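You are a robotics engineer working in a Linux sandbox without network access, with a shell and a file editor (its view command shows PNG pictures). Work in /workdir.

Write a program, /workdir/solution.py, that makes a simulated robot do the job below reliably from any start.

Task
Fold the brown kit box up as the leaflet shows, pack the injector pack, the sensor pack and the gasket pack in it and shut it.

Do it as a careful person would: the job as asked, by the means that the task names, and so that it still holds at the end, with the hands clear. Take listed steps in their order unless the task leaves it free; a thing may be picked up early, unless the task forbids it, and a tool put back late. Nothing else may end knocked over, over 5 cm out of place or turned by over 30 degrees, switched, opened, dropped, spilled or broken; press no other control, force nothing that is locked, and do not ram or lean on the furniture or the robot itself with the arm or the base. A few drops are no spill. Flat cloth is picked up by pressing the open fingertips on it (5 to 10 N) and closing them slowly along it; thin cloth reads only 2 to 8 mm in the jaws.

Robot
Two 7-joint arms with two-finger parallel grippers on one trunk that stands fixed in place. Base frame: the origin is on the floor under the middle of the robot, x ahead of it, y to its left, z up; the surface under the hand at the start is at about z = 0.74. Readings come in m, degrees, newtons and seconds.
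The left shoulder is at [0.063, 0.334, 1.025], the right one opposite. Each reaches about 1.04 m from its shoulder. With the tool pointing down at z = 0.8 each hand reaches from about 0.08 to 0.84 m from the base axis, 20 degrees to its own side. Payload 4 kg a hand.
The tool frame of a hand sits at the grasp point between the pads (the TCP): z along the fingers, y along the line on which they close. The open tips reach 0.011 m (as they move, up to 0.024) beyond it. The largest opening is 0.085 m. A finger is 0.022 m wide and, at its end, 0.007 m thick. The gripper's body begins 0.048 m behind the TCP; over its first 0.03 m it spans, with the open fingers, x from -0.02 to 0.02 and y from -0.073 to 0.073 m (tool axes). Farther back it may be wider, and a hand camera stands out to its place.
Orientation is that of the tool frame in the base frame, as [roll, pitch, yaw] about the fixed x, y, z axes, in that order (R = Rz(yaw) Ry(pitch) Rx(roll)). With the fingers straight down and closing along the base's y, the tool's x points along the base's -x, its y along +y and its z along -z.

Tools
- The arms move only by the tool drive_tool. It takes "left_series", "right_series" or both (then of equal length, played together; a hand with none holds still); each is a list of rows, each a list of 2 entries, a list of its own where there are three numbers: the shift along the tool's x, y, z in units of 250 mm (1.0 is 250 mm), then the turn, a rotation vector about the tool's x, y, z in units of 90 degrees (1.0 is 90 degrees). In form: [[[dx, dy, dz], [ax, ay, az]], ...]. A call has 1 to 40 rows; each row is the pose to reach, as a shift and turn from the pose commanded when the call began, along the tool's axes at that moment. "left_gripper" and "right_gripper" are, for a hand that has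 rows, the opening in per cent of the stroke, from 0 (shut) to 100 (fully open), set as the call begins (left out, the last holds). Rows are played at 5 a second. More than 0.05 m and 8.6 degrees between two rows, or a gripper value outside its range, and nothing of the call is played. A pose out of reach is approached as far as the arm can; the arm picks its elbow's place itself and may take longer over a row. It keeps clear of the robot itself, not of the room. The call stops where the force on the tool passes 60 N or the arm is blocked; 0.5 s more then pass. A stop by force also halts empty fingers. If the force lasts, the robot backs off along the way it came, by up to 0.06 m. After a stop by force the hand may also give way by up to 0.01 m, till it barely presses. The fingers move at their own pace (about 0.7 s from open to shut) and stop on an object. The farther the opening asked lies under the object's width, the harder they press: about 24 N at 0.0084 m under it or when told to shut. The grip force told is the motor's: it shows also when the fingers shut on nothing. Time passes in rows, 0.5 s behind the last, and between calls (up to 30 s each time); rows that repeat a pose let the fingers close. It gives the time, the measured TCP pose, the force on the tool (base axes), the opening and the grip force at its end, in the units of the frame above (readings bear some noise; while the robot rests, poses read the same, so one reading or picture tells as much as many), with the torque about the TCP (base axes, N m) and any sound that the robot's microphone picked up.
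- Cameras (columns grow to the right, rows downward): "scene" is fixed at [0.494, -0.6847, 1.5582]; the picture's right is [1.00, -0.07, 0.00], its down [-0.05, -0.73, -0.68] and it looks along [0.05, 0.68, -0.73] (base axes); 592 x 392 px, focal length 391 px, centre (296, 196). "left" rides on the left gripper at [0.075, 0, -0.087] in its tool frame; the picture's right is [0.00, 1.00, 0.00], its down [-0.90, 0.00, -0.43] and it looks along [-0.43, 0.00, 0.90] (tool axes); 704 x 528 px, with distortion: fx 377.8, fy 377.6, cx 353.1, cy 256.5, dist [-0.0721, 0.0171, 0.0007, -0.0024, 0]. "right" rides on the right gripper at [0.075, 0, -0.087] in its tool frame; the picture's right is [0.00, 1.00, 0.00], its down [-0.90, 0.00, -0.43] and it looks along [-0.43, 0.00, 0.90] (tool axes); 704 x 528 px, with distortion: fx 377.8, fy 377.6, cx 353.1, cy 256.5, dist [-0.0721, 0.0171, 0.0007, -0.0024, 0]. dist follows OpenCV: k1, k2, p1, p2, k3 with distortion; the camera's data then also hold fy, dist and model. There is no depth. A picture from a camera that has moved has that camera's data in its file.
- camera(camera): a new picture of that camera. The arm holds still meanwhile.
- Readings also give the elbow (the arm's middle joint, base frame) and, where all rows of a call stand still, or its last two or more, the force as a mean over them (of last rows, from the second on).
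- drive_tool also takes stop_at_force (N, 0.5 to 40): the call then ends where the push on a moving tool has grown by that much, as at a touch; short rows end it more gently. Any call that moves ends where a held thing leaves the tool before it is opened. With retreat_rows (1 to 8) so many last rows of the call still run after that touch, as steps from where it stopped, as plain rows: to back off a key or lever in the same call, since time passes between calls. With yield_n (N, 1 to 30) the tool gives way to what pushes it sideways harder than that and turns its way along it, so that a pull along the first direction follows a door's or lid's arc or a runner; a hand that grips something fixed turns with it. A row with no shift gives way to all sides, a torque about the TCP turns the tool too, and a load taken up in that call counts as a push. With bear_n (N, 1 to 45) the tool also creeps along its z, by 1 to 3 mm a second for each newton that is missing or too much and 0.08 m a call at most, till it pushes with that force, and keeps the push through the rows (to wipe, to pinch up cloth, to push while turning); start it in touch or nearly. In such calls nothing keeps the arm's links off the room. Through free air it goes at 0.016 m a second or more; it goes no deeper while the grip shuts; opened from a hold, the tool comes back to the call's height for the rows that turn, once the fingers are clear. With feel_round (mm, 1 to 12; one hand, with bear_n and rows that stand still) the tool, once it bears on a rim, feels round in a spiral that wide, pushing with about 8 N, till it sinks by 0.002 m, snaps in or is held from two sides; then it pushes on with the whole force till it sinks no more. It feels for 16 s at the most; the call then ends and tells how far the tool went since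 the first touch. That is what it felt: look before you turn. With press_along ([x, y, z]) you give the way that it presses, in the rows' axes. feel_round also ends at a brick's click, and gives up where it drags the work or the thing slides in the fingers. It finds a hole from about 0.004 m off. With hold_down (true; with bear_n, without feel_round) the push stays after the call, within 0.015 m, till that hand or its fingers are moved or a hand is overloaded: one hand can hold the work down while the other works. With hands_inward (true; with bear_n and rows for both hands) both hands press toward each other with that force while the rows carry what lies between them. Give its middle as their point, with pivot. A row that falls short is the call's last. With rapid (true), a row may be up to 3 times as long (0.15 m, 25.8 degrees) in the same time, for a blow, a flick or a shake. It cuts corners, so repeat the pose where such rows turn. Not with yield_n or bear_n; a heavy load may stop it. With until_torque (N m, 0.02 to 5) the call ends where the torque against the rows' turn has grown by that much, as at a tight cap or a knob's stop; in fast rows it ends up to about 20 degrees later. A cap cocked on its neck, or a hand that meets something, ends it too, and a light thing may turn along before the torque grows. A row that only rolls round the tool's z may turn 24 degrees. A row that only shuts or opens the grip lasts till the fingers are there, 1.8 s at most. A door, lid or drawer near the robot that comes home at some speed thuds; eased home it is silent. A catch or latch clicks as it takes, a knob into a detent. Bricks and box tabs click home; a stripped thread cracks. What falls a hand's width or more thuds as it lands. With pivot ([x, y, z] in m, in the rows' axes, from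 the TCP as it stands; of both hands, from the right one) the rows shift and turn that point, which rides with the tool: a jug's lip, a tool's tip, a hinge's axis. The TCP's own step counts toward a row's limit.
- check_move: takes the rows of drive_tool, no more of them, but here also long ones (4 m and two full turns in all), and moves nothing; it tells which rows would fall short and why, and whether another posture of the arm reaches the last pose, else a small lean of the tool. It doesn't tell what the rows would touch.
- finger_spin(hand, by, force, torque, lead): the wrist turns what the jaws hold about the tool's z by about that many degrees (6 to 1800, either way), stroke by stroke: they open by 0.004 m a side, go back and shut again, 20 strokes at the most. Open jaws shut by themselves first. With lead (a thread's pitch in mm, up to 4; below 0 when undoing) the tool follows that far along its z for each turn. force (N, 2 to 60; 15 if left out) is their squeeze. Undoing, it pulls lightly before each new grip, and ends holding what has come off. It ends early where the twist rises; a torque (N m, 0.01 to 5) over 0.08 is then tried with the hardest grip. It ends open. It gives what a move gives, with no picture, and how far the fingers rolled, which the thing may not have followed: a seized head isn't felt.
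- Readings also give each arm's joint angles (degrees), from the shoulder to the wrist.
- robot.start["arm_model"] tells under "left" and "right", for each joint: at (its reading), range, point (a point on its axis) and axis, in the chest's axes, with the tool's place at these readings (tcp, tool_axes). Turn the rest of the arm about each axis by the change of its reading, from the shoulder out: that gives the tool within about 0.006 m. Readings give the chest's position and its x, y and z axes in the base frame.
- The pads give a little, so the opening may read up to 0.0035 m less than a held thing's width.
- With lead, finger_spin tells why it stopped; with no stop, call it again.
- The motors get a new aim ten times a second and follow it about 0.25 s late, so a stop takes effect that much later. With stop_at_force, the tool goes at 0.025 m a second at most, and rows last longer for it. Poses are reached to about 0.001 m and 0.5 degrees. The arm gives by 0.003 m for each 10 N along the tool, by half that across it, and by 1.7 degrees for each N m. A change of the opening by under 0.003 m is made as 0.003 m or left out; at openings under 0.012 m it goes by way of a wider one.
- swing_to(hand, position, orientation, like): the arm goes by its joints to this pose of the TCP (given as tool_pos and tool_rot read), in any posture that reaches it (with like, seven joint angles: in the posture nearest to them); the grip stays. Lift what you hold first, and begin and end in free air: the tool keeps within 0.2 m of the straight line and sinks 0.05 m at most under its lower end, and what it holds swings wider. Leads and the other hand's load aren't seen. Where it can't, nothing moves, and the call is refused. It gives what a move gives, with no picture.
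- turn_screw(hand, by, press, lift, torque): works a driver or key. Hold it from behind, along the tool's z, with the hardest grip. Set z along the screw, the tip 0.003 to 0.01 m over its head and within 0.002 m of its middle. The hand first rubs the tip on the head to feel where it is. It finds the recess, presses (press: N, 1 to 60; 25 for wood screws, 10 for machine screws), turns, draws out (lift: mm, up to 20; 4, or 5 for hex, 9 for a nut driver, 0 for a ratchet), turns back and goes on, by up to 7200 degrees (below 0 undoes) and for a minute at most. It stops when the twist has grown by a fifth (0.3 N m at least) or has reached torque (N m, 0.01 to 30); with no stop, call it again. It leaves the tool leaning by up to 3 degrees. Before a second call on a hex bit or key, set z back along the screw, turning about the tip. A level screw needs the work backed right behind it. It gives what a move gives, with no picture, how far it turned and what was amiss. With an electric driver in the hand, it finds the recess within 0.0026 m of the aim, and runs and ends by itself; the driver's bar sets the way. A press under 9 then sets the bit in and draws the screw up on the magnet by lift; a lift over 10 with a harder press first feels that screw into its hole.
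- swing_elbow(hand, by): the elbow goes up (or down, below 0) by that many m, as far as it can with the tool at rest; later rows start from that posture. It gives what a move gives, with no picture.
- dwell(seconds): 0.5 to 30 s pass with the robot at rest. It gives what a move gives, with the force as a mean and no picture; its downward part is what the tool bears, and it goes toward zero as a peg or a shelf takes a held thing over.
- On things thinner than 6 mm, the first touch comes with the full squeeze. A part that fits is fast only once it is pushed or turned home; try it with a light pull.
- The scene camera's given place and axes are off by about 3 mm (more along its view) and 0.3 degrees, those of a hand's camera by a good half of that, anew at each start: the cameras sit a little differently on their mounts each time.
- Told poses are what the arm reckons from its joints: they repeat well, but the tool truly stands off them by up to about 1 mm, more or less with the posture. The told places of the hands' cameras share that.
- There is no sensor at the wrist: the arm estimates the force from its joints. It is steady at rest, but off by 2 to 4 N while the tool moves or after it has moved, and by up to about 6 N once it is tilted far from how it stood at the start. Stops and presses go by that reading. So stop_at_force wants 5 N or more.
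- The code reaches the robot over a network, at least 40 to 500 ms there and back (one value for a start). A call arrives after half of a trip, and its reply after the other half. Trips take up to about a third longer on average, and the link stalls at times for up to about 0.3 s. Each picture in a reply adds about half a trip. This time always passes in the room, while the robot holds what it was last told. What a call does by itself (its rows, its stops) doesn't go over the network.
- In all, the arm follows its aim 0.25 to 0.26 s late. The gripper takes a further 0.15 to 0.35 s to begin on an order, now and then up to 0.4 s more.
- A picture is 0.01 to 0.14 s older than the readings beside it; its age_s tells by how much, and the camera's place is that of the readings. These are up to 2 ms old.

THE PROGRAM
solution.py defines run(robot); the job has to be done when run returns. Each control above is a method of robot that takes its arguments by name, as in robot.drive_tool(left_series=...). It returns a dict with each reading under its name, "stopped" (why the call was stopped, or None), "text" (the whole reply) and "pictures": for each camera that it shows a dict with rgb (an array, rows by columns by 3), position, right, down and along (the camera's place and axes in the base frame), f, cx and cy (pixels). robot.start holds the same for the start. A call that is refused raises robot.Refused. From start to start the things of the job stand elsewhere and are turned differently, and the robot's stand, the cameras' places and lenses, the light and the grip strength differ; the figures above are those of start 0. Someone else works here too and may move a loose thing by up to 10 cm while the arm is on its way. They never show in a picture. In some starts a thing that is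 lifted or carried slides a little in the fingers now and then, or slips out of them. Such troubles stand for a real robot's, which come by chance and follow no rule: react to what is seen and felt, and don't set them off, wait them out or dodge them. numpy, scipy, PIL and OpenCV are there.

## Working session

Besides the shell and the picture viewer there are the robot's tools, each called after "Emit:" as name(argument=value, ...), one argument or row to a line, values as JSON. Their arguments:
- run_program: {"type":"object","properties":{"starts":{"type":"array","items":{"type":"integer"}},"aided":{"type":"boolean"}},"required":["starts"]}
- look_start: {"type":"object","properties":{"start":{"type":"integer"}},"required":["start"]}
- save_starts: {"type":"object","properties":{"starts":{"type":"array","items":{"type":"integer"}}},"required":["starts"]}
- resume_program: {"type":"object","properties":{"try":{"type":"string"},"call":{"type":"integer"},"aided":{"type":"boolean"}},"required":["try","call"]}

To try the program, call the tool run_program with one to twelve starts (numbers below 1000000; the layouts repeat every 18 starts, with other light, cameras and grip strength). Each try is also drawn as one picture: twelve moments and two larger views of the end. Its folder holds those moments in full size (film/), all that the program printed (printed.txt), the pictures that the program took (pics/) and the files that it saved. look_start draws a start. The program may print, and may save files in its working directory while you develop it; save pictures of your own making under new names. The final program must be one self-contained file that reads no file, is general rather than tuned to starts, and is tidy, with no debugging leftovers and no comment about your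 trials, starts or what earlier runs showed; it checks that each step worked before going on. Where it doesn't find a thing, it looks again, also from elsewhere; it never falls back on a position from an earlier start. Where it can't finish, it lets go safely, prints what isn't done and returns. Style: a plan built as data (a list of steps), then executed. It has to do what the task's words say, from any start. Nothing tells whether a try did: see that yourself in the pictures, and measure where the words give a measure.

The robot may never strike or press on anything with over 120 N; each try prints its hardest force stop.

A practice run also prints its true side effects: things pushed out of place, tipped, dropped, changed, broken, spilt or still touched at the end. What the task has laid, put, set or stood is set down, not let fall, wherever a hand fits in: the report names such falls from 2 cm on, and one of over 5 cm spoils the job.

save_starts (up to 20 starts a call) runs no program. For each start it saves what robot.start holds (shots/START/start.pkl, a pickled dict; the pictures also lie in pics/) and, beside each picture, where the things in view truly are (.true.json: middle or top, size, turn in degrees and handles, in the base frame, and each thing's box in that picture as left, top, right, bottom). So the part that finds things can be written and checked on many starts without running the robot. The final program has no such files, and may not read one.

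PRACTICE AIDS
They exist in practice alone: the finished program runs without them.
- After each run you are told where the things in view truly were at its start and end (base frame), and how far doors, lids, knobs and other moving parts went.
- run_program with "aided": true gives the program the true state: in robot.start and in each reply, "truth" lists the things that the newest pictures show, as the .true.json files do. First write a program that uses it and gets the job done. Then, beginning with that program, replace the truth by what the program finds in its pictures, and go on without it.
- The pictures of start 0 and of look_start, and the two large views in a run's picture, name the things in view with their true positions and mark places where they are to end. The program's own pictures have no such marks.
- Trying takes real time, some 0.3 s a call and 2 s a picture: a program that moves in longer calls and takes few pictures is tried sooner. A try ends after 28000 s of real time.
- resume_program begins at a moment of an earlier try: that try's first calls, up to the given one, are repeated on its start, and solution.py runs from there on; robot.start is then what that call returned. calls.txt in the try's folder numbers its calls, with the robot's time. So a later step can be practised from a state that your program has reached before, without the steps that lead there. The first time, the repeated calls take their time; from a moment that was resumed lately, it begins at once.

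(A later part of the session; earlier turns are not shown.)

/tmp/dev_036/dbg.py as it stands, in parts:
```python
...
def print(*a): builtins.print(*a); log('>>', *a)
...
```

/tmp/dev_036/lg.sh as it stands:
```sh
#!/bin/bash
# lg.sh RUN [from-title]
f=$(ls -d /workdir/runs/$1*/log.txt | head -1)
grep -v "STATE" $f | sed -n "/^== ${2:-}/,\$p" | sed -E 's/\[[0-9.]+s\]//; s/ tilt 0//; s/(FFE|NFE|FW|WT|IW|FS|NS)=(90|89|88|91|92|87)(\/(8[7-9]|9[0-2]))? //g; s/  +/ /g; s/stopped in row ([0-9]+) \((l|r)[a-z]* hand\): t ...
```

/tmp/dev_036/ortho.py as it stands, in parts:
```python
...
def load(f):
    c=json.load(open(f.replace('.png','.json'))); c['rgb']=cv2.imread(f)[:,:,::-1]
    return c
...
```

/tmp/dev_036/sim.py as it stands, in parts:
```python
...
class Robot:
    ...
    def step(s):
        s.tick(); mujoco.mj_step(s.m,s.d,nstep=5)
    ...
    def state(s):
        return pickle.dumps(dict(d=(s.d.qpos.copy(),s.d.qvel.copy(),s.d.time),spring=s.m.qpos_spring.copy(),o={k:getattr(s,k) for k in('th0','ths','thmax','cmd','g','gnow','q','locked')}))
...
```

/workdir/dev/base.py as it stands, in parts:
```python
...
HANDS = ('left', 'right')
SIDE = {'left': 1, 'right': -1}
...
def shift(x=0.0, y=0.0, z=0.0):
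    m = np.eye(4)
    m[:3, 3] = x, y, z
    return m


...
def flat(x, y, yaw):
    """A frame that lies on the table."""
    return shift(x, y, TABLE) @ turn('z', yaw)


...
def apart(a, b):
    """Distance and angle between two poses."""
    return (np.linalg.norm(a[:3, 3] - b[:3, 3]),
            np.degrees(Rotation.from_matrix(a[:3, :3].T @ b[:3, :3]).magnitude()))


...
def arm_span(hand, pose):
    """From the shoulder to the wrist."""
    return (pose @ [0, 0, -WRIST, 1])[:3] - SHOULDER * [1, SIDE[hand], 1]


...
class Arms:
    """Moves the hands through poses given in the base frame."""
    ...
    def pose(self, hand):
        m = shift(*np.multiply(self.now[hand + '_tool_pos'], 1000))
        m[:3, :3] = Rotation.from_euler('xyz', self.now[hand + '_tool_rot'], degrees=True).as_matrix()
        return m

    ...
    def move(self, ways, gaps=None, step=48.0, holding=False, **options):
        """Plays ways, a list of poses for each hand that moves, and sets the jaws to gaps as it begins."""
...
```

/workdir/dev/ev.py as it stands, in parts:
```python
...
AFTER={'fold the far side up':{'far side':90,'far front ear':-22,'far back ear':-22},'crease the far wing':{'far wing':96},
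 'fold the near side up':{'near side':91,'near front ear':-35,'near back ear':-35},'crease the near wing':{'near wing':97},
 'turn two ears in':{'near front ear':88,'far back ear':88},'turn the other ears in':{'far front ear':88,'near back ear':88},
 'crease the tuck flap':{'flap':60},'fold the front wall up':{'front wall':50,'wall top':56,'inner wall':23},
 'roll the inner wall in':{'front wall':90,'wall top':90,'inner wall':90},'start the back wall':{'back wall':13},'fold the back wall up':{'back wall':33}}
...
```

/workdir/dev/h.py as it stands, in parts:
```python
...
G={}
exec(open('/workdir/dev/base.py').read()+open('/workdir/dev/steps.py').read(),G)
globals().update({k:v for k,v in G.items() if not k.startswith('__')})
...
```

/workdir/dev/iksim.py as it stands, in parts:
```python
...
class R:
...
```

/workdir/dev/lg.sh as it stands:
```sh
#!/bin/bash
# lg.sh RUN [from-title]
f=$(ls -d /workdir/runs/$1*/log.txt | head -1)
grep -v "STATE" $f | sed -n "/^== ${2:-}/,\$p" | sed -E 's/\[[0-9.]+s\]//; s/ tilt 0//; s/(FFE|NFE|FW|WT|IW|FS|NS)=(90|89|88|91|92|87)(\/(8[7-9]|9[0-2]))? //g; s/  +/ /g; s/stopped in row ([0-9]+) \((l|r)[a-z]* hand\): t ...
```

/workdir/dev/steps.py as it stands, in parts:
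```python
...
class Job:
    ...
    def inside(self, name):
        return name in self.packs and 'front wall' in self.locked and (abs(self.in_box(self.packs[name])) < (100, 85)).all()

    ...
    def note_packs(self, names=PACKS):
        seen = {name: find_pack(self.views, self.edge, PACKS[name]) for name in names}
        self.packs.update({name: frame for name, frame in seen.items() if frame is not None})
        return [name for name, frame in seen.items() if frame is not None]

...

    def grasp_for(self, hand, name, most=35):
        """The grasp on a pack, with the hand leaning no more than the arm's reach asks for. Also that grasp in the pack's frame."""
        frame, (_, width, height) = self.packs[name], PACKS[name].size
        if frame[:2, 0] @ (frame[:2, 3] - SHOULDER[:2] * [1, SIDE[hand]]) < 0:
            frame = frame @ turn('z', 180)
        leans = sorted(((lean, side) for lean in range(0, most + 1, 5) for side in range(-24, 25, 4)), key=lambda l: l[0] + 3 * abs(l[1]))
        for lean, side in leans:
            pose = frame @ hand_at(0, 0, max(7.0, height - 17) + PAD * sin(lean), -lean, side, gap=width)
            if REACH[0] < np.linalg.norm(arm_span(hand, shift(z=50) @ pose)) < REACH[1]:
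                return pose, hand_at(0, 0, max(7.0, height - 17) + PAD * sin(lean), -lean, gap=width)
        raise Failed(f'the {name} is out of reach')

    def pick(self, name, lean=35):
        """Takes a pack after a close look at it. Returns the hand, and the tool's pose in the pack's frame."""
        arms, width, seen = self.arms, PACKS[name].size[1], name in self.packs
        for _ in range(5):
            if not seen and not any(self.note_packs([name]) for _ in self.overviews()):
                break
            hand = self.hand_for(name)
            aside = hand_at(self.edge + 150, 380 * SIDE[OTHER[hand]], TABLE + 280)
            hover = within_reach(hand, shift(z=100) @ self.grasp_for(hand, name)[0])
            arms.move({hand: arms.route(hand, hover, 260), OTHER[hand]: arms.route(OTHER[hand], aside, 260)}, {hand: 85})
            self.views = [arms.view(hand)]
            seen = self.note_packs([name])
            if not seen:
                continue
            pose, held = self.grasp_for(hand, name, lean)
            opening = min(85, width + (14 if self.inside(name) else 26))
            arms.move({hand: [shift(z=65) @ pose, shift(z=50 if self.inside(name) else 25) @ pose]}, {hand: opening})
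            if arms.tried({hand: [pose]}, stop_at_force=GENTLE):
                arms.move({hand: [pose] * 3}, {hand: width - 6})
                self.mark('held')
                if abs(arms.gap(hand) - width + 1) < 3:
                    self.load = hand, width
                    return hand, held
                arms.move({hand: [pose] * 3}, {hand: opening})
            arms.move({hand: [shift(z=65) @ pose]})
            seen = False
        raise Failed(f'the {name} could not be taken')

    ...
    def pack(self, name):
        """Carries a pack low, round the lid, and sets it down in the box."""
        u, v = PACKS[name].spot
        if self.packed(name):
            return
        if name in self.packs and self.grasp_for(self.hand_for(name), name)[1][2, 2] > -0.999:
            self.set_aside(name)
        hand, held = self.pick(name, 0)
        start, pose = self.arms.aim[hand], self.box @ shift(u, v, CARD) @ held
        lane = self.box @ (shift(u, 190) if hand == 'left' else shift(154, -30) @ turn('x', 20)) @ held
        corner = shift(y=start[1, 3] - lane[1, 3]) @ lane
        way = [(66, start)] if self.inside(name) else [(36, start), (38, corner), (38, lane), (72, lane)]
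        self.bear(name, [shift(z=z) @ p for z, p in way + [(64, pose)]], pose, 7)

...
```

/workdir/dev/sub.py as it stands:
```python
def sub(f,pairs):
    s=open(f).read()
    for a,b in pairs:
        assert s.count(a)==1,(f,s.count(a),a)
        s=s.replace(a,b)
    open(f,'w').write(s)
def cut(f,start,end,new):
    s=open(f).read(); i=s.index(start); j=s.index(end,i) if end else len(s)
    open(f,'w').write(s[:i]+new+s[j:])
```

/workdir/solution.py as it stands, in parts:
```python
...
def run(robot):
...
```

```bash
cd /workdir; python3 - <<'E'
exec(open('dev/sub.py').read())
sub('dev/steps.py',[
("""            arms.move({hand: [shift(z=65) @ pose]})
            seen = False
""","""            arms.move({hand: [shift(z=65) @ pose]})
"""),
("for _ in range(5):\n            if not seen","for _ in range(7):\n            if not seen"),
("""            seen = self.note_packs([name])
            if not seen:
                continue
""","""            before, seen = self.packs[name], self.note_packs([name])
            if not seen or apart(before, self.packs[name])[0] > 30:
                continue
"""),
("def grasp_for(self, hand, name, most=35)","def grasp_for(self, hand, name, most=45)"),("def pick(self, name, lean=35)","def pick(self, name, lean=45)"),
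("""        corner = shift(y=start[1, 3] - lane[1, 3]) @ lane
        way = [(66, start)] if self.inside(name) else [(36, start), (38, corner), (38, lane), (72, lane)]
""","""        wide = SIDE[hand] * max(SIDE[hand] * start[1, 3], SIDE[hand] * lane[1, 3])
        round_the_box = [(36, start), *((38, shift(y=wide - p[1, 3]) @ p) for p in (start, lane)), (38, lane), (72, lane)]
        way = [(66, start)] if self.inside(name) else round_the_box
"""),
])
E
cat > dev/fake.py <<'E'
"""Dry run with the IK model."""
__name__='x'
exec(open('/workdir/dev/ev.py').read())
EDGES=json.load(open('/workdir/dev/edges.json'))
class V:
    def bare(s,x,y,r): return all(np.linalg.norm(f[:2,3]-(x,y))>r+40 for f in W['packs'].values())
Arms.view=lambda s,h:V()
W={}
def find_edge(v): return W['edge']
def find_box(v,e,st,a=(),b=()): return dict(st,fit=1,z=0)
def find_pack(v,e,p): return W['packs'][[n for n in PACKS if PACKS[n] is p][0]]
def _search(s): s.state.update(W['box']); return True
Job.search=_search
_bear=Job.bear
def bear(s,name,way,pose,room):
    _bear(s,name,way,pose,room); W['packs'][name]=flat(pose[0,3],pose[1,3],0); W['log'].append(f'{name[:3]}>{pose[:2,3]}')
Job.bear=bear
_co=Job.carry_out
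def co(s,step):
    r=s.arms.robot; r.trace={h:[] for h in HANDS}; r.poses={h:[] for h in HANDS}; _co(s,step); s.state.update(AFTER.get(step.title,{}))
    for h in HANDS:
        T=np.array(r.trace[h])
        if len(T):
            D=[np.linalg.norm(arm_span(h,p)) for p in r.poses[h]]
            if T[:,5].min()<0 or T[:,7].max()>1.5 or T[:,8].max()>35 or abs(T[:,6]).max()>172 or max(D)>728 or min(D)<252:
                print(f'    {step.title} {h}: j6>{T[:,5].min():.0f} j7 {abs(T[:,6]).max():.0f} err {T[:,7].max():.0f} dq {T[:,8].max():.0f} at',T[T[:,8].argmax(),:7],f'd[{min(D):.0f},{max(D):.0f}]')
Job.carry_out=co
for n in map(int,sys.argv[1:] or range(18)):
    T={}
    for f in glob.glob(f'/workdir/shots/{n}/pics/*.true.json'):
        d=json.load(open(f)); T.update({t['name']:t for t in (d if isinstance(d,list) else d['things'])})
    c=T['brown kit box']; W.update(log=[],edge=round(EDGES[str(n)]/50)*50+3,box=dict(x=c['centre'][0]*1000,y=c['centre'][1]*1000,yaw=c['yaw']%360-180),packs={k:flat(T[k]['centre'][0]*1000,T[k]['centre'][1]*1000,T[k]['yaw']) for k in PACKS})
    st=pickle.load(open(f'/workdir/shots/{n}/start.pkl','rb'))
    r=R({h:st[h+'_joint angles'] for h in HANDS}); print('---',n,'edge',W['edge'],end=' '); run(r); print(f'   t={r.t:.0f} calls={r.calls}',*W['log'])
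E
time python3 dev/fake.py 2>&1 | cut -c1-170
```

```text
--- 0 edge 403 Traceback (most recent call last):
  File "/workdir/dev/fake.py", line 34, in <module>
    r=R({h:st[h+'_joint angles'] for h in HANDS}); print('---',n,'edge',W['edge'],end=' '); run(r); print(f'   t={r.t:.0f} calls={r.calls}',*W['log'])
                                                                                            ~~~^^^
  File "<string>", line 1078, in run
  File "/workdir/dev/fake.py", line 20, in co
    r=s.arms.robot; r.trace={h:[] for h in HANDS}; r.poses={h:[] for h in HANDS}; _co(s,step); s.state.update(AFTER.get(step.title,{}))
                                                                                  ~~~^^^^^^^^
  File "<string>", line 1013, in carry_out
  File "<string>", line 545, in calibrate
TypeError: find_box() got an unexpected keyword argument 'refined'
real	0m2.455s
user	0m2.548s
sys	0m0.051s
```

```bash
cd /workdir; sed -i 's/def find_box(v,e,st,a=(),b=())/def find_box(v,e,st,scanned=(),refined=())/; s/^class V:/class V:\n    axes=np.eye(3)/' dev/fake.py; sed -i 's/^Job.search=_search/Job.search=_search; np.linalg.lstsq=lambda *a,**k:(np.zeros(8),[0])/' dev/fake.py; time python3 dev/fake.py 2>&1 | grep -v "^The box" | cut -c1-170
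```

```text
--- 0 edge 403 The box is folded, packed and shut.
   t=461 calls=163 gas>[ 488. -440.] inj>[713. 460.] inj>[511.  -0.] sen>[491.  66.] gas>[577.  57.]
--- 1 edge 353 The box is folded, packed and shut.
   t=445 calls=155 gas>[ 513. -380.] inj>[461.  10.] sen>[441.  76.] gas>[527.  67.]
--- 2 edge 353 The box is folded, packed and shut.
   t=472 calls=167 inj>[588. 480.] sen>[463. 440.] inj>[461.  10.] sen>[441.  76.] gas>[527.  67.]
--- 3 edge 403 The box is folded, packed and shut.
   t=465 calls=165 sen>[513. 460.] inj>[709. 440.] inj>[511.  -0.] sen>[491.  66.] gas>[577.  57.]
--- 4 edge 303 The box is folded, packed and shut.
   t=449 calls=157 sen>[388. 440.] inj>[411.  20.] sen>[391.  86.] gas>[477.  77.]
--- 5 edge 353 The box is folded, packed and shut.
   t=461 calls=162 gas>[ 538. -380.] inj>[686. 520.] inj>[461.  10.] sen>[441.  76.] gas>[527.  67.]
--- 6 edge 303 The box is folded, packed and shut.
   t=446 calls=155 sen>[413. 440.] inj>[411.  20.] sen>[391.  86.] gas>[477.  77.]
--- 7 edge 453 The box is folded, packed and shut.
   t=443 calls=153 inj>[563. 440.] inj>[561.  -9.] sen>[541.  57.] gas>[627.  48.]
--- 8 edge 403 The box is folded, packed and shut.
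   t=469 calls=166 inj>[688. 440.] sen>[513. 440.] inj>[511.  -0.] sen>[491.  66.] gas>[577.  57.]
--- 9 edge 403 The box is folded, packed and shut.
   t=441 calls=154 gas>[ 563. -440.] inj>[511.  -0.] sen>[491.  66.] gas>[577.  57.]
--- 10 edge 353 The box is folded, packed and shut.
   t=426 calls=146 inj>[461.  10.] sen>[441.  76.] gas>[527.  67.]
--- 11 edge 353 The box is folded, packed and shut.
   t=467 calls=165 sen>[438. 520.] gas>[ 538. -380.] inj>[461.  10.] sen>[441.  76.] gas>[527.  67.]
--- 12 edge 403 The box is folded, packed and shut.
   t=456 calls=162 inj>[707. 540.] inj>[511.  -0.] sen>[491.  66.] gas>[ 709. -380.] gas>[577.  57.]
--- 13 edge 353 The box is folded, packed and shut.
   t=475 calls=168 inj>[638. 480.] sen>[488. 440.] inj>[461.  10.] sen>[441.  76.] gas>[527.  67.]
--- 14 edge 403 The box is folded, packed and shut.
   t=468 calls=165 inj>[663. 440.] sen>[488. 440.] inj>[511.  -0.] sen>[491.  66.] gas>[577.  57.]
--- 15 edge 453 The box is folded, packed and shut.
   t=462 calls=163 inj>[688. 440.] sen>[563. 440.] inj>[561.  -9.] sen>[541.  57.] gas>[627.  48.]
--- 16 edge 403 The box is folded, packed and shut.
   t=457 calls=157 sen>[638. 440.] inj>[511.  -0.] sen>[491.  66.] gas>[577.  57.]
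--- 17 edge 403 The box is folded, packed and shut.
   t=451 calls=157 sen>[538. 460.] inj>[511.  -0.] sen>[491.  66.] gas>[577.  57.]
real	1m14.166s
user	1m14.296s
sys	0m0.047s
```

```bash
cd /workdir; python3 dev/mk.py
```

```text
1177 lines
```

Emit:
run_program(
  starts=[22,30,25,20],
  aided=true,
)

```text
start 22: the program ran to its end; ended at 599 s after 257 calls; force stops 0; side effects: none; picture: runs/038_start22/film.png
truly, at the start (base frame, m): brown kit box middle [0.49, 0.054, 0.741], turned -171.0 degrees; injector pack middle [0.664, 0.347, 0.753], turned -114.0 degrees; brown kit box inside top [0.491, 0.052, 0.743], turned -171.0 degrees; sensor pack middle [0.432, 0.339, 0.753], turned -147.0 degrees; gasket pack middle [0.506, -0.424, 0.75], turned -170.0 degrees; brown kit box back wall middle [0.507, -0.058, 0.741], turned to -0.0 degrees (shut 90.0, open 0.0); brown kit box inner wall middle [0.465, 0.224, 0.741], turned to -0.0 degrees (shut 90.0, open 0.0); brown kit box right back ear middle [0.38, -0.077, 0.741], turned to 0.0 degrees (shut 90.0, open 0.0); brown kit box wall top middle [0.469, 0.195, 0.741], turned to -0.0 degrees (shut 90.0, open 0.0); brown kit box lid middle [0.523, -0.165, 0.741], turned to 0.0 degrees (shut 90.0, open 0.0); brown kit box right lid wing middle [0.407, -0.186, 0.741], turned to 0.0 degrees (shut 90.0, open 0.0); brown kit box front wall middle [0.474, 0.166, 0.741], turned to -0.0 degrees (shut 90.0, open 0.0); brown kit box right side middle [0.364, 0.035, 0.741], turned to 0.0 degrees (shut 90.0, open 0.0); brown kit box left front ear middle [0.6, 0.184, 0.741], turned to -0.0 degrees (shut 90.0, open 0.0); brown kit box right front ear middle [0.347, 0.146, 0.741], turned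 to -0.0 degrees (shut 90.0, open 0.0); brown kit box left back ear middle [0.634, -0.039, 0.741], turned to 0.0 degrees (shut 90.0, open 0.0)
truly, at the end (base frame, m): brown kit box middle [0.432, 0.074, 0.741], turned 180.0 degrees; brown kit box wall top middle [0.432, 0.157, 0.795], turned to 89.6 degrees (shut 90.0, open 0.0); brown kit box back wall middle [0.432, -0.014, 0.768], turned to 87.6 degrees (shut 90.0, open 0.0); brown kit box left back ear middle [0.504, -0.01, 0.768], turned to 89.5 degrees (shut 90.0, open 0.0); brown kit box lid flap middle [0.432, 0.149, 0.772], turned to 87.4 degrees (shut 90.0, open 0.0); brown kit box front wall middle [0.432, 0.16, 0.768], turned to 89.5 degrees (shut 90.0, open 0.0); brown kit box inner wall middle [0.432, 0.153, 0.768], turned to 89.6 degrees (shut 90.0, open 0.0); brown kit box lid middle [0.432, 0.066, 0.795], turned to 92.3 degrees (shut 90.0, open 0.0); brown kit box left front ear middle [0.504, 0.157, 0.768], turned to 89.6 degrees (shut 90.0, open 0.0); brown kit box left lid wing middle [0.526, 0.07, 0.774], turned to 98.8 degrees (shut 90.0, open 0.0); brown kit box left side middle [0.533, 0.073, 0.768], turned to 89.8 degrees (shut 90.0, open 0.0); brown kit box right lid wing middle [0.336, 0.07, 0.774], turned to 92.2 degrees (shut 90.0, open 0.0); brown kit box right side middle [0.33, 0.074, 0.768], turned to 89.8 degrees (shut 90.0, open 0.0); kit box leaflet middle [0.796, -0.03, 0.873], turned -84.0 degrees
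truly, parts that move: brown kit box back wall turns from 90 (shut) to 0 (open) degrees: -0 at the start, -0.3 to 90.5 on the way, 87.6 at the end; brown kit box inner wall turns from 90 (shut) to 0 (open) degrees: -0 at the start, -0 to 108.9 on the way, 89.6 at the end; brown kit box right back ear turns from 90 (shut) to 0 (open) degrees: 0 at the start, -58.5 to 150.3 on the way, 89.5 at the end; brown kit box wall top turns from 90 (shut) to 0 (open) degrees: -0 at the start, -0 to 98.4 on the way, 89.6 at the end; brown kit box lid turns from 90 (shut) to 0 (open) degrees: 0 at the start, -2.2 to 92.3 on the way, 92.3 at the end; brown kit box right lid wing turns from 90 (shut) to 0 (open) degrees: 0 at the start, 0 to 161.4 on the way, 92.2 at the end; brown kit box front wall turns from 90 (shut) to 0 (open) degrees: -0 at the start, -0 to 90.6 on the way, 89.5 at the end; brown kit box right side turns from 90 (shut) to 0 (open) degrees: 0 at the start, 0 to 154.8 on the way, 89.8 at the end
crease the far wing: stopped in row 10 (right hand): the arm was blocked (hand on the other arm); the commanded pose is now the measured one
crease the far wing: stopped in row 5 (right hand): the arm was blocked; the commanded pose is now the measured one
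The box is folded, packed and shut.

start 30: the program ran to its end; ended at 365 s after 142 calls; force stops 0; side effects: none; picture: runs/038_start30/film.png
truly, at the start (base frame, m): brown kit box middle [0.624, 0.131, 0.741], turned 176.0 degrees; injector pack middle [0.844, 0.421, 0.753], turned -167.0 degrees; brown kit box inside top [0.623, 0.13, 0.743], turned 176.0 degrees; sensor pack middle [0.659, 0.431, 0.753], turned -175.0 degrees; gasket pack middle [0.825, -0.276, 0.75], turned -11.0 degrees; brown kit box right lid wing middle [0.491, -0.085, 0.741], turned to 0.0 degrees (shut 90.0, open 0.0); brown kit box lid middle [0.609, -0.089, 0.741], turned to 0.0 degrees (shut 90.0, open 0.0); brown kit box lid flap middle [0.602, -0.193, 0.741], turned to 0.0 degrees (shut 90.0, open 0.0); brown kit box right back ear middle [0.488, 0.028, 0.741], turned to 0.0 degrees (shut 90.0, open 0.0); brown kit box right front ear middle [0.503, 0.252, 0.741], turned to -0.0 degrees (shut 90.0, open 0.0); brown kit box back wall middle [0.616, 0.018, 0.741], turned to -0.0 degrees (shut 90.0, open 0.0); brown kit box inner wall middle [0.635, 0.304, 0.741], turned to -0.0 degrees (shut 90.0, open 0.0); brown kit box wall top middle [0.633, 0.274, 0.741], turned to -0.0 degrees (shut 90.0, open 0.0); brown kit box front wall middle [0.631, 0.244, 0.741], turned to -0.0 degrees (shut 90.0, open 0.0); brown kit box left lid wing middle [0.726, -0.101, 0.741], turned to 0.0 degrees (shut 90.0, open 0.0); brown kit box right side middle [0.496, 0.14, 0.741], turned to 0.0 degrees (shut 90.0, open 0.0)
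truly, at the end (base frame, m): brown kit box middle [0.523, 0.1, 0.742], turned 179.0 degrees; injector pack middle [0.844, 0.421, 0.753], turned -167.0 degrees; brown kit box inside top [0.523, 0.098, 0.743], turned 179.0 degrees; sensor pack middle [0.659, 0.431, 0.753], turned -175.0 degrees; gasket pack middle [0.825, -0.276, 0.75], turned -11.0 degrees; brown kit box left front ear middle [0.636, 0.21, 0.768], turned to -16.2 degrees (shut 90.0, open 0.0); brown kit box left back ear middle [0.632, -0.013, 0.768], turned to -16.2 degrees (shut 90.0, open 0.0); brown kit box right front ear middle [0.412, 0.212, 0.768], turned to -22.8 degrees (shut 90.0, open 0.0); brown kit box front wall middle [0.525, 0.213, 0.742], turned to 0.0 degrees (shut 90.0, open 0.0); brown kit box wall top middle [0.525, 0.243, 0.741], turned to 0.0 degrees (shut 90.0, open 0.0); brown kit box inner wall middle [0.526, 0.273, 0.741], turned to -0.0 degrees (shut 90.0, open 0.0); brown kit box left side middle [0.626, 0.098, 0.768], turned to 87.3 degrees (shut 90.0, open 0.0); brown kit box right back ear middle [0.408, -0.008, 0.768], turned to -22.7 degrees (shut 90.0, open 0.0); brown kit box back wall middle [0.521, -0.013, 0.742], turned to -0.0 degrees (shut 90.0, open 0.0); brown kit box left lid wing middle [0.615, -0.126, 0.762], turned to 94.5 degrees (shut 90.0, open 0.0); brown kit box right side middle [0.421, 0.102, 0.768], turned to 89.2 degrees (shut 90.0, open 0.0)
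truly, parts that move: brown kit box right lid wing turns from 90 (shut) to 0 (open) degrees: 0 at the start, 0 to 0 on the way, 0 at the end; brown kit box lid turns from 90 (shut) to 0 (open) degrees: 0 at the start, 0 to 0.1 on the way, 0 at the end; brown kit box lid flap turns from 90 (shut) to 0 (open) degrees: 0 at the start, 0 to 0 on the way, 0 at the end; brown kit box right back ear turns from 90 (shut) to 0 (open) degrees: 0 at the start, -50.3 to 0 on the way, -22.7 at the end; brown kit box right front ear turns from 90 (shut) to 0 (open) degrees: -0 at the start, -50.3 to -0 on the way, -22.8 at the end; brown kit box back wall turns from 90 (shut) to 0 (open) degrees: -0 at the start, -0.1 to -0 on the way, -0 at the end; brown kit box inner wall turns from 90 (shut) to 0 (open) degrees: -0 at the start, -0 to -0 on the way, -0 at the end; brown kit box wall top turns from 90 (shut) to 0 (open) degrees: -0 at the start, -0 to -0 on the way, 0 at the end
crease the far wing: stopped in row 10 (right hand): the arm was blocked (hand on the other arm); the commanded pose is now the measured one
crease the far wing: stopped in row 5 (right hand): the arm was blocked (hand on the other arm); the commanded pose is now the measured one
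crease the near wing: not yet right: near wing
crease the near wing: not yet right: near wing
crease the near wing: not yet right: near wing
crease the near wing: not yet right: near wing
Stopped (crease the near wing). Not done: crease the near wing; turn two ears in; turn the other ears in; crease the tuck flap; fold the front wall up; roll the inner wall in; take the front as locked; start the back wall; fold the back wall up; pack the injector pack; pack the sensor pack; pack the gasket pack; shut the lid

start 25: the program ran to its end; ended at 357 s after 164 calls; force stops 0; side effects: none; picture: runs/038_start25/film.png
truly, at the start (base frame, m): brown kit box middle [0.652, 0.139, 0.741], turned 155.0 degrees; injector pack middle [0.673, 0.398, 0.753], turned 2.0 degrees; brown kit box inside top [0.651, 0.137, 0.743], turned 155.0 degrees; sensor pack middle [0.688, 0.514, 0.753], turned 125.0 degrees; gasket pack middle [0.678, -0.451, 0.75], turned -79.0 degrees; brown kit box lid flap middle [0.515, -0.156, 0.741], turned to 0.0 degrees (shut 90.0, open 0.0); brown kit box lid middle [0.559, -0.062, 0.741], turned to 0.0 degrees (shut 90.0, open 0.0); brown kit box left lid wing middle [0.664, -0.114, 0.741], turned to 0.0 degrees (shut 90.0, open 0.0); brown kit box right lid wing middle [0.451, -0.016, 0.741], turned to 0.0 degrees (shut 90.0, open 0.0); brown kit box right front ear middle [0.583, 0.295, 0.741], turned to -0.0 degrees (shut 90.0, open 0.0); brown kit box back wall middle [0.604, 0.036, 0.741], turned to -0.0 degrees (shut 90.0, open 0.0); brown kit box left back ear middle [0.721, -0.017, 0.741], turned to 0.0 degrees (shut 90.0, open 0.0); brown kit box right back ear middle [0.488, 0.091, 0.741], turned to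 0.0 degrees (shut 90.0, open 0.0); brown kit box right side middle [0.535, 0.193, 0.741], turned to 0.0 degrees (shut 90.0, open 0.0); brown kit box inner wall middle [0.724, 0.296, 0.741], turned to -0.0 degrees (shut 90.0, open 0.0); brown kit box wall top middle [0.712, 0.269, 0.741], turned to -0.0 degrees (shut 90.0, open 0.0)
truly, at the end (base frame, m): brown kit box middle [0.577, 0.092, 0.742], turned 179.0 degrees; injector pack middle [0.59, 0.46, 0.753], turned 0.0 degrees; brown kit box inside top [0.577, 0.09, 0.743], turned 179.0 degrees; sensor pack middle [0.688, 0.514, 0.753], turned 125.0 degrees; gasket pack middle [0.678, -0.451, 0.75], turned -79.0 degrees; brown kit box left front ear middle [0.691, 0.2, 0.768], turned to -17.9 degrees (shut 90.0, open 0.0); brown kit box right front ear middle [0.468, 0.206, 0.768], turned to -18.0 degrees (shut 90.0, open 0.0); brown kit box left side middle [0.68, 0.09, 0.768], turned to 87.0 degrees (shut 90.0, open 0.0); brown kit box front wall middle [0.58, 0.205, 0.742], turned to 0.0 degrees (shut 90.0, open 0.0); brown kit box wall top middle [0.58, 0.235, 0.742], turned to -0.0 degrees (shut 90.0, open 0.0); brown kit box left back ear middle [0.686, -0.022, 0.768], turned to -17.9 degrees (shut 90.0, open 0.0); brown kit box right side middle [0.474, 0.095, 0.768], turned to 87.6 degrees (shut 90.0, open 0.0); brown kit box inner wall middle [0.581, 0.265, 0.742], turned to -0.0 degrees (shut 90.0, open 0.0); brown kit box right back ear middle [0.462, -0.016, 0.768], turned to -17.9 degrees (shut 90.0, open 0.0); brown kit box back wall middle [0.574, -0.021, 0.742], turned to -0.0 degrees (shut 90.0, open 0.0); brown kit box left lid wing middle [0.666, -0.135, 0.762], turned to 96.9 degrees (shut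 90.0, open 0.0)
truly, parts that move: brown kit box lid flap turns from 90 (shut) to 0 (open) degrees: 0 at the start, 0 to 0.1 on the way, 0.1 at the end; brown kit box lid turns from 90 (shut) to 0 (open) degrees: 0 at the start, 0 to 0.1 on the way, 0 at the end; brown kit box left lid wing turns from 90 (shut) to 0 (open) degrees: 0 at the start, 0 to 163.7 on the way, 96.9 at the end; brown kit box right lid wing turns from 90 (shut) to 0 (open) degrees: 0 at the start, -0.1 to 0 on the way, -0 at the end; brown kit box right front ear turns from 90 (shut) to 0 (open) degrees: -0 at the start, -42.5 to -0 on the way, -18 at the end; brown kit box back wall turns from 90 (shut) to 0 (open) degrees: -0 at the start, -0.1 to -0 on the way, -0 at the end; brown kit box left back ear turns from 90 (shut) to 0 (open) degrees: 0 at the start, -43.7 to 0 on the way, -17.9 at the end; brown kit box right back ear turns from 90 (shut) to 0 (open) degrees: 0 at the start, -42.5 to 0 on the way, -17.9 at the end
crease the far wing: stopped in row 10 (right hand): the arm was blocked (hand on the other arm); the commanded pose is now the measured one
crease the far wing: stopped in row 5 (right hand): the arm was blocked (hand on the other arm); the commanded pose is now the measured one
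crease the near wing: not yet right: near wing
crease the near wing: not yet right: near wing
crease the near wing: not yet right: near wing
crease the near wing: not yet right: near wing
Stopped (crease the near wing). Not done: crease the near wing; turn two ears in; turn the other ears in; crease the tuck flap; fold the front wall up; roll the inner wall in; take the front as locked; start the back wall; fold the back wall up; pack the injector pack; pack the sensor pack; pack the gasket pack; shut the lid

start 20: the program ran to its end; ended at 604 s after 288 calls; force stops 0; side effects: none; picture: runs/038_start20/film.png
truly, at the start (base frame, m): brown kit box middle [0.482, -0.012, 0.741], turned 172.0 degrees; injector pack middle [0.635, 0.38, 0.753], turned -179.0 degrees; brown kit box inside top [0.482, -0.014, 0.743], turned 172.0 degrees; sensor pack middle [0.482, 0.262, 0.753], turned -149.0 degrees; gasket pack middle [0.682, -0.446, 0.75], turned -115.0 degrees; brown kit box inner wall middle [0.505, 0.159, 0.741], turned to -0.0 degrees (shut 90.0, open 0.0); brown kit box wall top middle [0.501, 0.13, 0.741], turned to -0.0 degrees (shut 90.0, open 0.0); brown kit box lid middle [0.453, -0.231, 0.741], turned to 0.0 degrees (shut 90.0, open 0.0); brown kit box front wall middle [0.497, 0.1, 0.741], turned to -0.0 degrees (shut 90.0, open 0.0); brown kit box left lid wing middle [0.569, -0.25, 0.741], turned to 0.0 degrees (shut 90.0, open 0.0); brown kit box back wall middle [0.468, -0.124, 0.741], turned to -0.0 degrees (shut 90.0, open 0.0); brown kit box right front ear middle [0.37, 0.116, 0.741], turned to -0.0 degrees (shut 90.0, open 0.0); brown kit box lid flap middle [0.44, -0.334, 0.741], turned to 0.0 degrees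 (shut 90.0, open 0.0); brown kit box left back ear middle [0.595, -0.14, 0.741], turned to 0.0 degrees (shut 90.0, open 0.0); brown kit box right lid wing middle [0.336, -0.219, 0.741], turned to 0.0 degrees (shut 90.0, open 0.0); brown kit box left front ear middle [0.624, 0.083, 0.741], turned to -0.0 degrees (shut 90.0, open 0.0)
truly, at the end (base frame, m): brown kit box middle [0.471, 0.112, 0.742], turned 179.0 degrees; injector pack middle [0.719, 0.363, 0.753], turned -180.0 degrees; brown kit box inside top [0.47, 0.11, 0.743], turned 179.0 degrees; sensor pack middle [0.513, 0.44, 0.753], turned -180.0 degrees; gasket pack middle [0.682, -0.446, 0.75], turned -115.0 degrees; brown kit box left front ear middle [0.582, 0.222, 0.768], turned to -15.0 degrees (shut 90.0, open 0.0); brown kit box left back ear middle [0.58, -0.001, 0.768], turned to -15.0 degrees (shut 90.0, open 0.0); brown kit box right front ear middle [0.362, 0.225, 0.768], turned to -11.8 degrees (shut 90.0, open 0.0); brown kit box left side middle [0.574, 0.111, 0.768], turned to 86.7 degrees (shut 90.0, open 0.0); brown kit box front wall middle [0.472, 0.225, 0.742], turned to 0.0 degrees (shut 90.0, open 0.0); brown kit box wall top middle [0.472, 0.255, 0.742], turned to -0.0 degrees (shut 90.0, open 0.0); brown kit box right back ear middle [0.36, 0.001, 0.768], turned to -11.8 degrees (shut 90.0, open 0.0); brown kit box inner wall middle [0.472, 0.284, 0.742], turned to -0.0 degrees (shut 90.0, open 0.0); brown kit box back wall middle [0.469, -0.002, 0.742], turned to -0.0 degrees (shut 90.0, open 0.0); brown kit box left lid wing middle [0.564, -0.114, 0.762], turned to 94.2 degrees (shut 90.0, open 0.0); brown kit box right side middle [0.367, 0.113, 0.768], turned to 86.1 degrees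 (shut 90.0, open 0.0)
truly, parts that move: brown kit box inner wall turns from 90 (shut) to 0 (open) degrees: -0 at the start, -0 to -0 on the way, -0 at the end; brown kit box wall top turns from 90 (shut) to 0 (open) degrees: -0 at the start, -0 to -0 on the way, -0 at the end; brown kit box lid turns from 90 (shut) to 0 (open) degrees: 0 at the start, 0 to 0.1 on the way, 0 at the end; brown kit box front wall turns from 90 (shut) to 0 (open) degrees: -0 at the start, -0 to -0 on the way, 0 at the end; brown kit box left lid wing turns from 90 (shut) to 0 (open) degrees: 0 at the start, 0 to 164.7 on the way, 94.2 at the end; brown kit box back wall turns from 90 (shut) to 0 (open) degrees: -0 at the start, -0.1 to -0 on the way, -0 at the end; brown kit box right front ear turns from 90 (shut) to 0 (open) degrees: -0 at the start, -27.9 to -0 on the way, -11.8 at the end; brown kit box lid flap turns from 90 (shut) to 0 (open) degrees: 0 at the start, 0 to 0.2 on the way, 0.2 at the end
fold the far side up: stopped in row 5 (left hand): the held thing left the tool; the commanded pose is now the measured one
crease the far wing: stopped in row 10 (right hand): the arm was blocked (hand on the other arm); the commanded pose is now the measured one
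crease the far wing: stopped in row 5 (right hand): the arm was blocked (hand on the other arm); the commanded pose is now the measured one
fold the near side up: the box would not stay in its place
fold the near side up: the box would not stay in its place
crease the near wing: not yet right: near wing
crease the near wing: not yet right: near wing
crease the near wing: not yet right: near wing
crease the near wing: not yet right: near wing
Stopped (crease the near wing). Not done: crease the near wing; turn two ears in; turn the other ears in; crease the tuck flap; fold the front wall up; roll the inner wall in; take the front as locked; start the back wall; fold the back wall up; pack the injector pack; pack the sensor pack; pack the gasket pack; shut the lid
```

```bash
cd /workdir; dev/lg.sh 038_start20 "fold the far side" | sed -n '/== turn two/q;p' | cut -c1-170 | grep -v packs | head -90; dev/lg.sh 038_start22 "crease the near wing" | head -22
```

```text
== fold the far side up #21 t=40 edge=352.0
 held #29 t=53 box [-1.9 1. ] -0.3 l[-1 -1 0]g34.6 r[ 0 -1 0]g85.1
 held #41 t=71 box [-1.9 1. ] -0.3 l[ 0 -1 0]g39.5 r[ 1 -1 -1]g85.1
 ! #42 held-left l5
>> fold the far side up: held-left l5
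 fit #50 t=84 0.94 at (132,-13,-7.7) err (1.7,-1.2,0.3) FWG=9/0 
 held #58 t=101 box [-1.9 1. ] -0.3 l[ 1 -1 0]g47.1 r[0 1 0]g85.1
 down #60 t=106 box [-1.9 1. ] -0.3 l[-1 0 0]g47.1 r[-1 0 0]g85.1
 fit #64 t=112 0.93 at (132,-13,-7.7) err (1.7,-1.2,0.3) FWG=8/0 
 fit #70 t=124 0.92 at (138,117,-1.0) err (1.3,-1.4,0.0) FWG=10/0 
 fit #75 t=134 0.92 at (48,121,-0.4) err (0.4,-1.2,-0.4) FWG=9/0 
 set #77 t=143 FS=26 box [-3.4 2.2] 1.4 tilt 2 l[ 7 2 -1]g0.0 r[-3 -4 22]g86.6
 folded #82 t=154 FBE=-35 FFE=-36 FS=149 box [-3.4 2.2] 1.4 l[ 8 -1 10]g0.0 r[-4 -3 21]g86.6
 fit #86 t=161 0.90 at (46,122,0.9) err (0.7,-0.5,-0.1) FFE=-16/-15 FBE=-15/-15 FWG=9/0 
== crease the far wing #86 t=161 edge=352.0
 set #88 t=172 FBE=-15 FWG=33 box [ 2.3 -0.5] -0.9 tilt 1 l[-5 2 24]g87.0 r[14 -6 2]g0.0
 folded #90 t=179 FBE=-15 FWG=165 box [ 2.3 -0.5] -0.9 l[-4 2 24]g87.0 r[ 4 -2 6]g0.0
 ! #91 held-left l10
 ! #93 stopped in row 10 (right hand): the arm was blocked (hand on the other arm); the commanded pose is now the measured one
>> crease the far wing: stopped in row 10 (right hand): the arm was blocked (hand on the other arm); the commanded pose is now the measured one
 ! #99 stopped in row 5 (right hand): the arm was blocked (hand on the other arm); the commanded pose is now the measured one
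>> crease the far wing: stopped in row 5 (right hand): the arm was blocked (hand on the other arm); the commanded pose is now the measured one
 fit #107 t=203 0.90 at (49,121,-0.4) err (1.0,-0.8,-0.4) FFE=-15/-15 FBE=-14/-15 FWG=95/94 F=-4 
 set #108 t=215 FBE=-15 FWG=94 box [-1. 0.8] 0.4 l[-7 5 29]g0.0 r[ 2 -3 2]g0.0
 folded #110 t=222 FBE=-15 FWG=156 box [-1. 0.8] 0.4 l[-7 5 29]g0.0 r[ 4 -2 6]g0.0
 fit #114 t=229 0.89 at (49,121,-0.5) err (1.0,-1.8,-0.5) FFE=-14/-15 FBE=-15/-15 FWG=94/94 F=-4 
== fold the near side up #114 t=229 edge=352.0
 fit #119 t=240 0.90 at (118,106,-3.6) err (1.2,-1.7,0.4) FFE=-15/-15 FBE=-15/-15 FWG=95/94 
 fit #124 t=251 0.90 at (119,111,-3.4) err (1.3,-0.9,-0.4) FFE=-15/-15 FBE=-15/-15 FWG=94/94 
 fit #129 t=260 0.91 at (118,111,-3.3) err (0.9,-1.3,-0.3) FFE=-15/-15 FBE=-14/-15 FWG=95/94 
 fit #134 t=270 0.90 at (118,110,-3.2) err (0.8,-1.6,-0.2) FFE=-15/-15 FBE=-14/-15 FWG=95/94 
 fit #139 t=279 0.91 at (118,110,-3.1) err (0.5,-1.6,-0.1) FFE=-15/-15 FBE=-15/-15 FWG=94/94 
 fit #144 t=289 0.91 at (118,110,-3.1) err (1.5,-0.7,-0.1) FFE=-15/-15 FBE=-15/-15 FWG=94/94 
 fit #149 t=298 0.91 at (118,110,-3.1) err (0.5,-1.0,-0.1) FFE=-15/-15 FBE=-15/-15 FWG=94/94 
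 fit #154 t=308 0.89 at (119,110,-2.9) err (0.8,-1.0,0.1) FFE=-16/-15 FBE=-15/-15 FWG=95/94 
 fit #159 t=318 0.91 at (119,110,-2.9) err (0.8,-1.0,0.1) FFE=-15/-15 FBE=-15/-15 FWG=94/94 
 fit #164 t=327 0.90 at (118,110,-2.9) err (1.2,-1.1,0.1) FFE=-15/-15 FBE=-15/-15 FWG=94/94 
>> fold the near side up: the box would not stay in its place
 fit #172 t=336 0.91 at (120,110,-2.9) err (1.2,-1.1,0.1) FFE=-15/-15 FBE=-15/-15 FWG=94/94 
 fit #177 t=352 0.91 at (119,110,-2.7) err (0.8,-1.1,0.3) FFE=-15/-15 FBE=-15/-15 FWG=95/94 
 fit #182 t=363 0.90 at (119,110,-2.7) err (0.8,-1.1,0.3) FS=86/87 FFE=-15/-15 FBE=-15/-15 FWG=94/94 
 fit #187 t=372 0.90 at (118,110,-2.7) err (0.5,-1.1,0.3) FFE=-15/-15 FBE=-15/-15 FWG=94/94 
 fit #192 t=382 0.91 at (119,110,-2.7) err (0.8,-1.4,0.3) FFE=-15/-15 FBE=-15/-15 FWG=95/94 
 fit #197 t=392 0.91 at (119,110,-2.6) err (0.8,-1.7,0.4) FFE=-15/-15 FBE=-15/-15 FWG=94/94 
 fit #202 t=401 0.90 at (118,110,-2.5) err (0.5,-1.4,0.5) FFE=-15/-15 FBE=-15/-15 FWG=95/94 
 fit #207 t=411 0.90 at (119,111,-2.4) err (1.4,-1.3,-0.4) FFE=-15/-15 FBE=-14/-15 FWG=95/94 
 fit #212 t=420 0.90 at (119,110,-2.4) err (1.0,-1.7,-0.4) FFE=-15/-15 FBE=-14/-15 FWG=95/94 
 fit #217 t=430 0.90 at (119,110,-2.5) err (1.3,-0.6,-0.5) FFE=-15/-15 FBE=-15/-15 FWG=94/94 
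 fit #222 t=439 0.89 at (119,109,-2.3) err (0.8,-1.7,-0.3) FFE=-15/-15 FBE=-15/-15 FWG=94/94 
>> fold the near side up: the box would not stay in its place
 fit #230 t=448 0.91 at (121,109,-2.3) err (1.1,-1.7,-0.3) FFE=-15/-15 FBE=-15/-15 FWG=95/94 F=-4 
 fit #235 t=463 0.90 at (118,110,-2.2) err (1.5,-1.7,-0.2) FFE=-15/-15 FBE=-15/-15 FWG=94/94 F=-4 
 fit #240 t=473 0.89 at (118,110,-2.2) err (1.5,-1.7,-0.2) FFE=-15/-15 FBE=-14/-15 FWG=94/94 F=-4 
 set #241 t=479 FBE=-15 FFE=-15 box [-1.6 1.6] 0.2 l[-6 3 24]g0.0 r[-1 -3 1]g0.0
 folded #246 t=492 FBE=-15 FFE=-15 NBE=-28 NFE=-28 NS=147 box [6.4 1.9] 1.2 l[ 3 1 21]g0.0 r[-4 3 13]g0.0
 fit #250 t=498 0.91 at (123,111,-0.6) err (1.0,-1.9,0.4) NS=86/86 FFE=-15/-15 FBE=-15/-15 NFE=-12/-12 NBE=-13/-12 FWG=95/94 F=-4 
== crease the near wing #250 t=498 edge=352.0
 set #251 t=504 FBE=-15 FWG=94 NBE=-12 NFE=-12 NS=86 box [-1. 1.9] -0.4 l[ 0 -1 1]g0.0 r[ 1 -3 8]g0.0
 folded #253 t=513 FBE=-15 FWG=94 NBE=-12 NFE=-12 NS=86 box [2. 0.9] -0.4 l[-4 2 11]g0.0 r[ 3 -2 6]g0.0
 fit #257 t=521 0.92 at (126,111,-0.8) err (1.7,-0.9,0.2) NS=86/86 FFE=-15/-15 FBE=-14/-15 NFE=-12/-12 NBE=-13/-12 FWG=95/94 F=-4 
>> crease the near wing: not yet right: near wing
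 set #258 t=527 FBE=-15 FWG=94 NBE=-12 NFE=-12 NS=86 box [-1.7 0.9] -0.2 l[0 0 0]g0.0 r[ 1 -3 10]g0.0
 folded #260 t=536 FBE=-15 FWG=94 NBE=-12 NFE=-12 NS=86 box [2.3 0.9] -0.2 l[-6 3 16]g0.0 r[ 4 -4 9]g0.0
 fit #264 t=543 0.91 at (129,111,-1.1) err (1.7,-1.3,-0.1) NS=86/86 FFE=-15/-15 FBE=-14/-15 NFE=-11/-12 NBE=-13/-12 FWG=95/94 F=-4 
>> crease the near wing: not yet right: near wing
 fit #269 t=552 0.92 at (117,110,-0.4) err (1.3,-0.7,-0.4) NS=87/86 FFE=-15/-15 FBE=-15/-15 NFE=-12/-12 NBE=-13/-12 FWG=94/94 F=-4 
 set #270 t=558 FBE=-15 FWG=94 NBE=-12 NFE=-12 NS=86 box [-0.3 0.7] 0.4 l[-1 -1 0]g0.0 r[ 2 -2 13]g0.0
 folded #272 t=567 FBE=-15 FWG=94 NBE=-12 NFE=-12 NS=86 box [-0.3 0.7] 0.4 l[-6 5 17]g0.0 r[ 2 -2 12]g0.0
 fit #276 t=574 0.90 at (117,110,-0.4) err (0.3,-0.7,-0.4) NS=87/86 FFE=-15/-15 FBE=-15/-15 NFE=-12/-12 NBE=-13/-12 FWG=94/94 F=-4 
>> crease the near wing: not yet right: near wing
 set #277 t=580 FBE=-15 FWG=94 NBE=-12 NFE=-12 NS=86 box [-0.3 0.7] 0.4 l[0 0 0]g0.0 r[-1 -2 12]g0.0
 folded #279 t=589 FBE=-15 FWG=94 NBE=-12 NFE=-12 NS=86 box [1.7 1.7] 0.4 l[-5 4 18]g0.0 r[ 3 -3 10]g0.0
 fit #283 t=596 0.91 at (119,110,-0.4) err (0.1,-1.7,0.6) FS=86/87 NS=87/86 FFE=-16/-15 FBE=-14/-15 NFE=-11/-12 NBE=-14/-12 FWG=95/94 F=-4 
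>> crease the near wing: not yet right: near wing
>> Stopped (crease the near wing). Not done: crease the near wing; turn two ears in; turn the other ears in; crease the tuck flap; fold the front wall up; roll the inner 
== crease the near wing #100 t=211 edge=302.0
 set #101 t=218 FBE=-24 FWG=100 NBE=-30 NFE=-30 box [ 0.3 -0.2] -0.2 l[ 0 -1 1]g0.0 r[-3 -5 18]g0.0
 folded #103 t=227 FBE=-24 FWG=100 NBE=-30 NFE=-30 NWG=161 box [ 5.3 -0.4] -0.2 l[ 0 -1 4]g0.0 r[ 0 -3 17]g0.0
 fit #107 t=234 0.94 at (124,122,1.5) err (0.2,0.5,0.5) FFE=-23/-23 FBE=-24/-24 NFE=-31/-30 NBE=-32/-30 FWG=99/100 NWG=93 
== turn two ears in #107 t=234 edge=304.0
 shut #110 t=243 FBE=-23 FWG=99 NBE=-30 NFE=-30 box [-0.2 0.5] 1.5 l[ 0 -1 1]g3.2 r[-1 0 2]g3.2
 folded #112 t=253 FBE=154 FFE=-23 FWG=99 NBE=-30 NFE=149 box [ 1.7 -3.5] -0.5 l[8 5 0]g3.9 r[-8 -7 4]g3.2
 fit #118 t=264 0.93 at (124,120,3.2) err (-0.3,0.3,0.2) FFE=-24/-23 FBE=91/89 NFE=87/86 NBE=-32/-30 FWG=100/99 NWG=92 
== turn the other ears in #118 t=264 edge=302.0
 fit #123 t=274 0.92 at (118,119,0.8) err (0.5,0.2,-0.2) FFE=-23/-23 FBE=91/89 NFE=88/86 NBE=-32/-30 FWG=100/99 NWG=92 
 shut #126 t=283 FFE=-22 NBE=-31 NFE=86 NWG=92 box [-0.5 -1.2] 0.2 l[1 1 1]g2.8 r[0 0 2]g2.8
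 folded #128 t=292 FBE=89 FFE=152 NBE=150 NFE=86 NWG=92 box [ 0.5 -0.2] 1.2 l[-3 9 3]g3.2 r[ 3 -9 3]g3.2
 fit #133 t=300 0.92 at (116,119,0.8) err (-0.1,0.9,-0.2) FBE=90/89 NFE=89/86 NBE=90/87 FWG=100/99 NWG=92 
== crease the tuck flap #133 t=300 edge=304.0
 fit #138 t=311 0.91 at (60,41,-0.9) err (0.2,1.1,0.1) FBE=91/88 NFE=88/86 NBE=89/86 FWG=100/99 NWG=93 
 fit #143 t=321 0.91 at (55,41,-0.4) err (0.0,0.8,-0.4) FBE=91/88 NFE=88/86 NBE=89/86 FWG=100/99 NWG=93 
 set #144 t=327 FBE=88 FWG=99 NBE=86 NFE=86 NWG=92 box [ 0. -0.8] 0.4 l[-4 4 14]g0.0 r[0 2 1]g0.0
 folded #146 t=335 FBE=88 FWG=99 F=103 NBE=86 NFE=86 NWG=92 box [3. 0.3] 0.4 l[-1 5 14]g0.0 r[ 0 -4 -1]g0.0
 fit #150 t=343 0.91 at (58,42,-0.5) err (1.0,0.6,0.5) FBE=91/88 NFE=88/86 NBE=89/86 FWG=100/99 NWG=93 F=62 
== fold the front wall up #150 t=343 edge=302.0
 fit #155 t=353 0.90 at (55,116,-0.1) err (0.4,0.0,-0.1) FBE=92/88 NFE=87/86 NBE=91/86 FWG=100/99 NWG=94 F=63 
 set #156 t=360 FBE=88 NBE=86 NFE=86 box [-0.4 -0. ] 0.1 l[0 0 1]g0.0 r[-3 -6 20]g0.0
```

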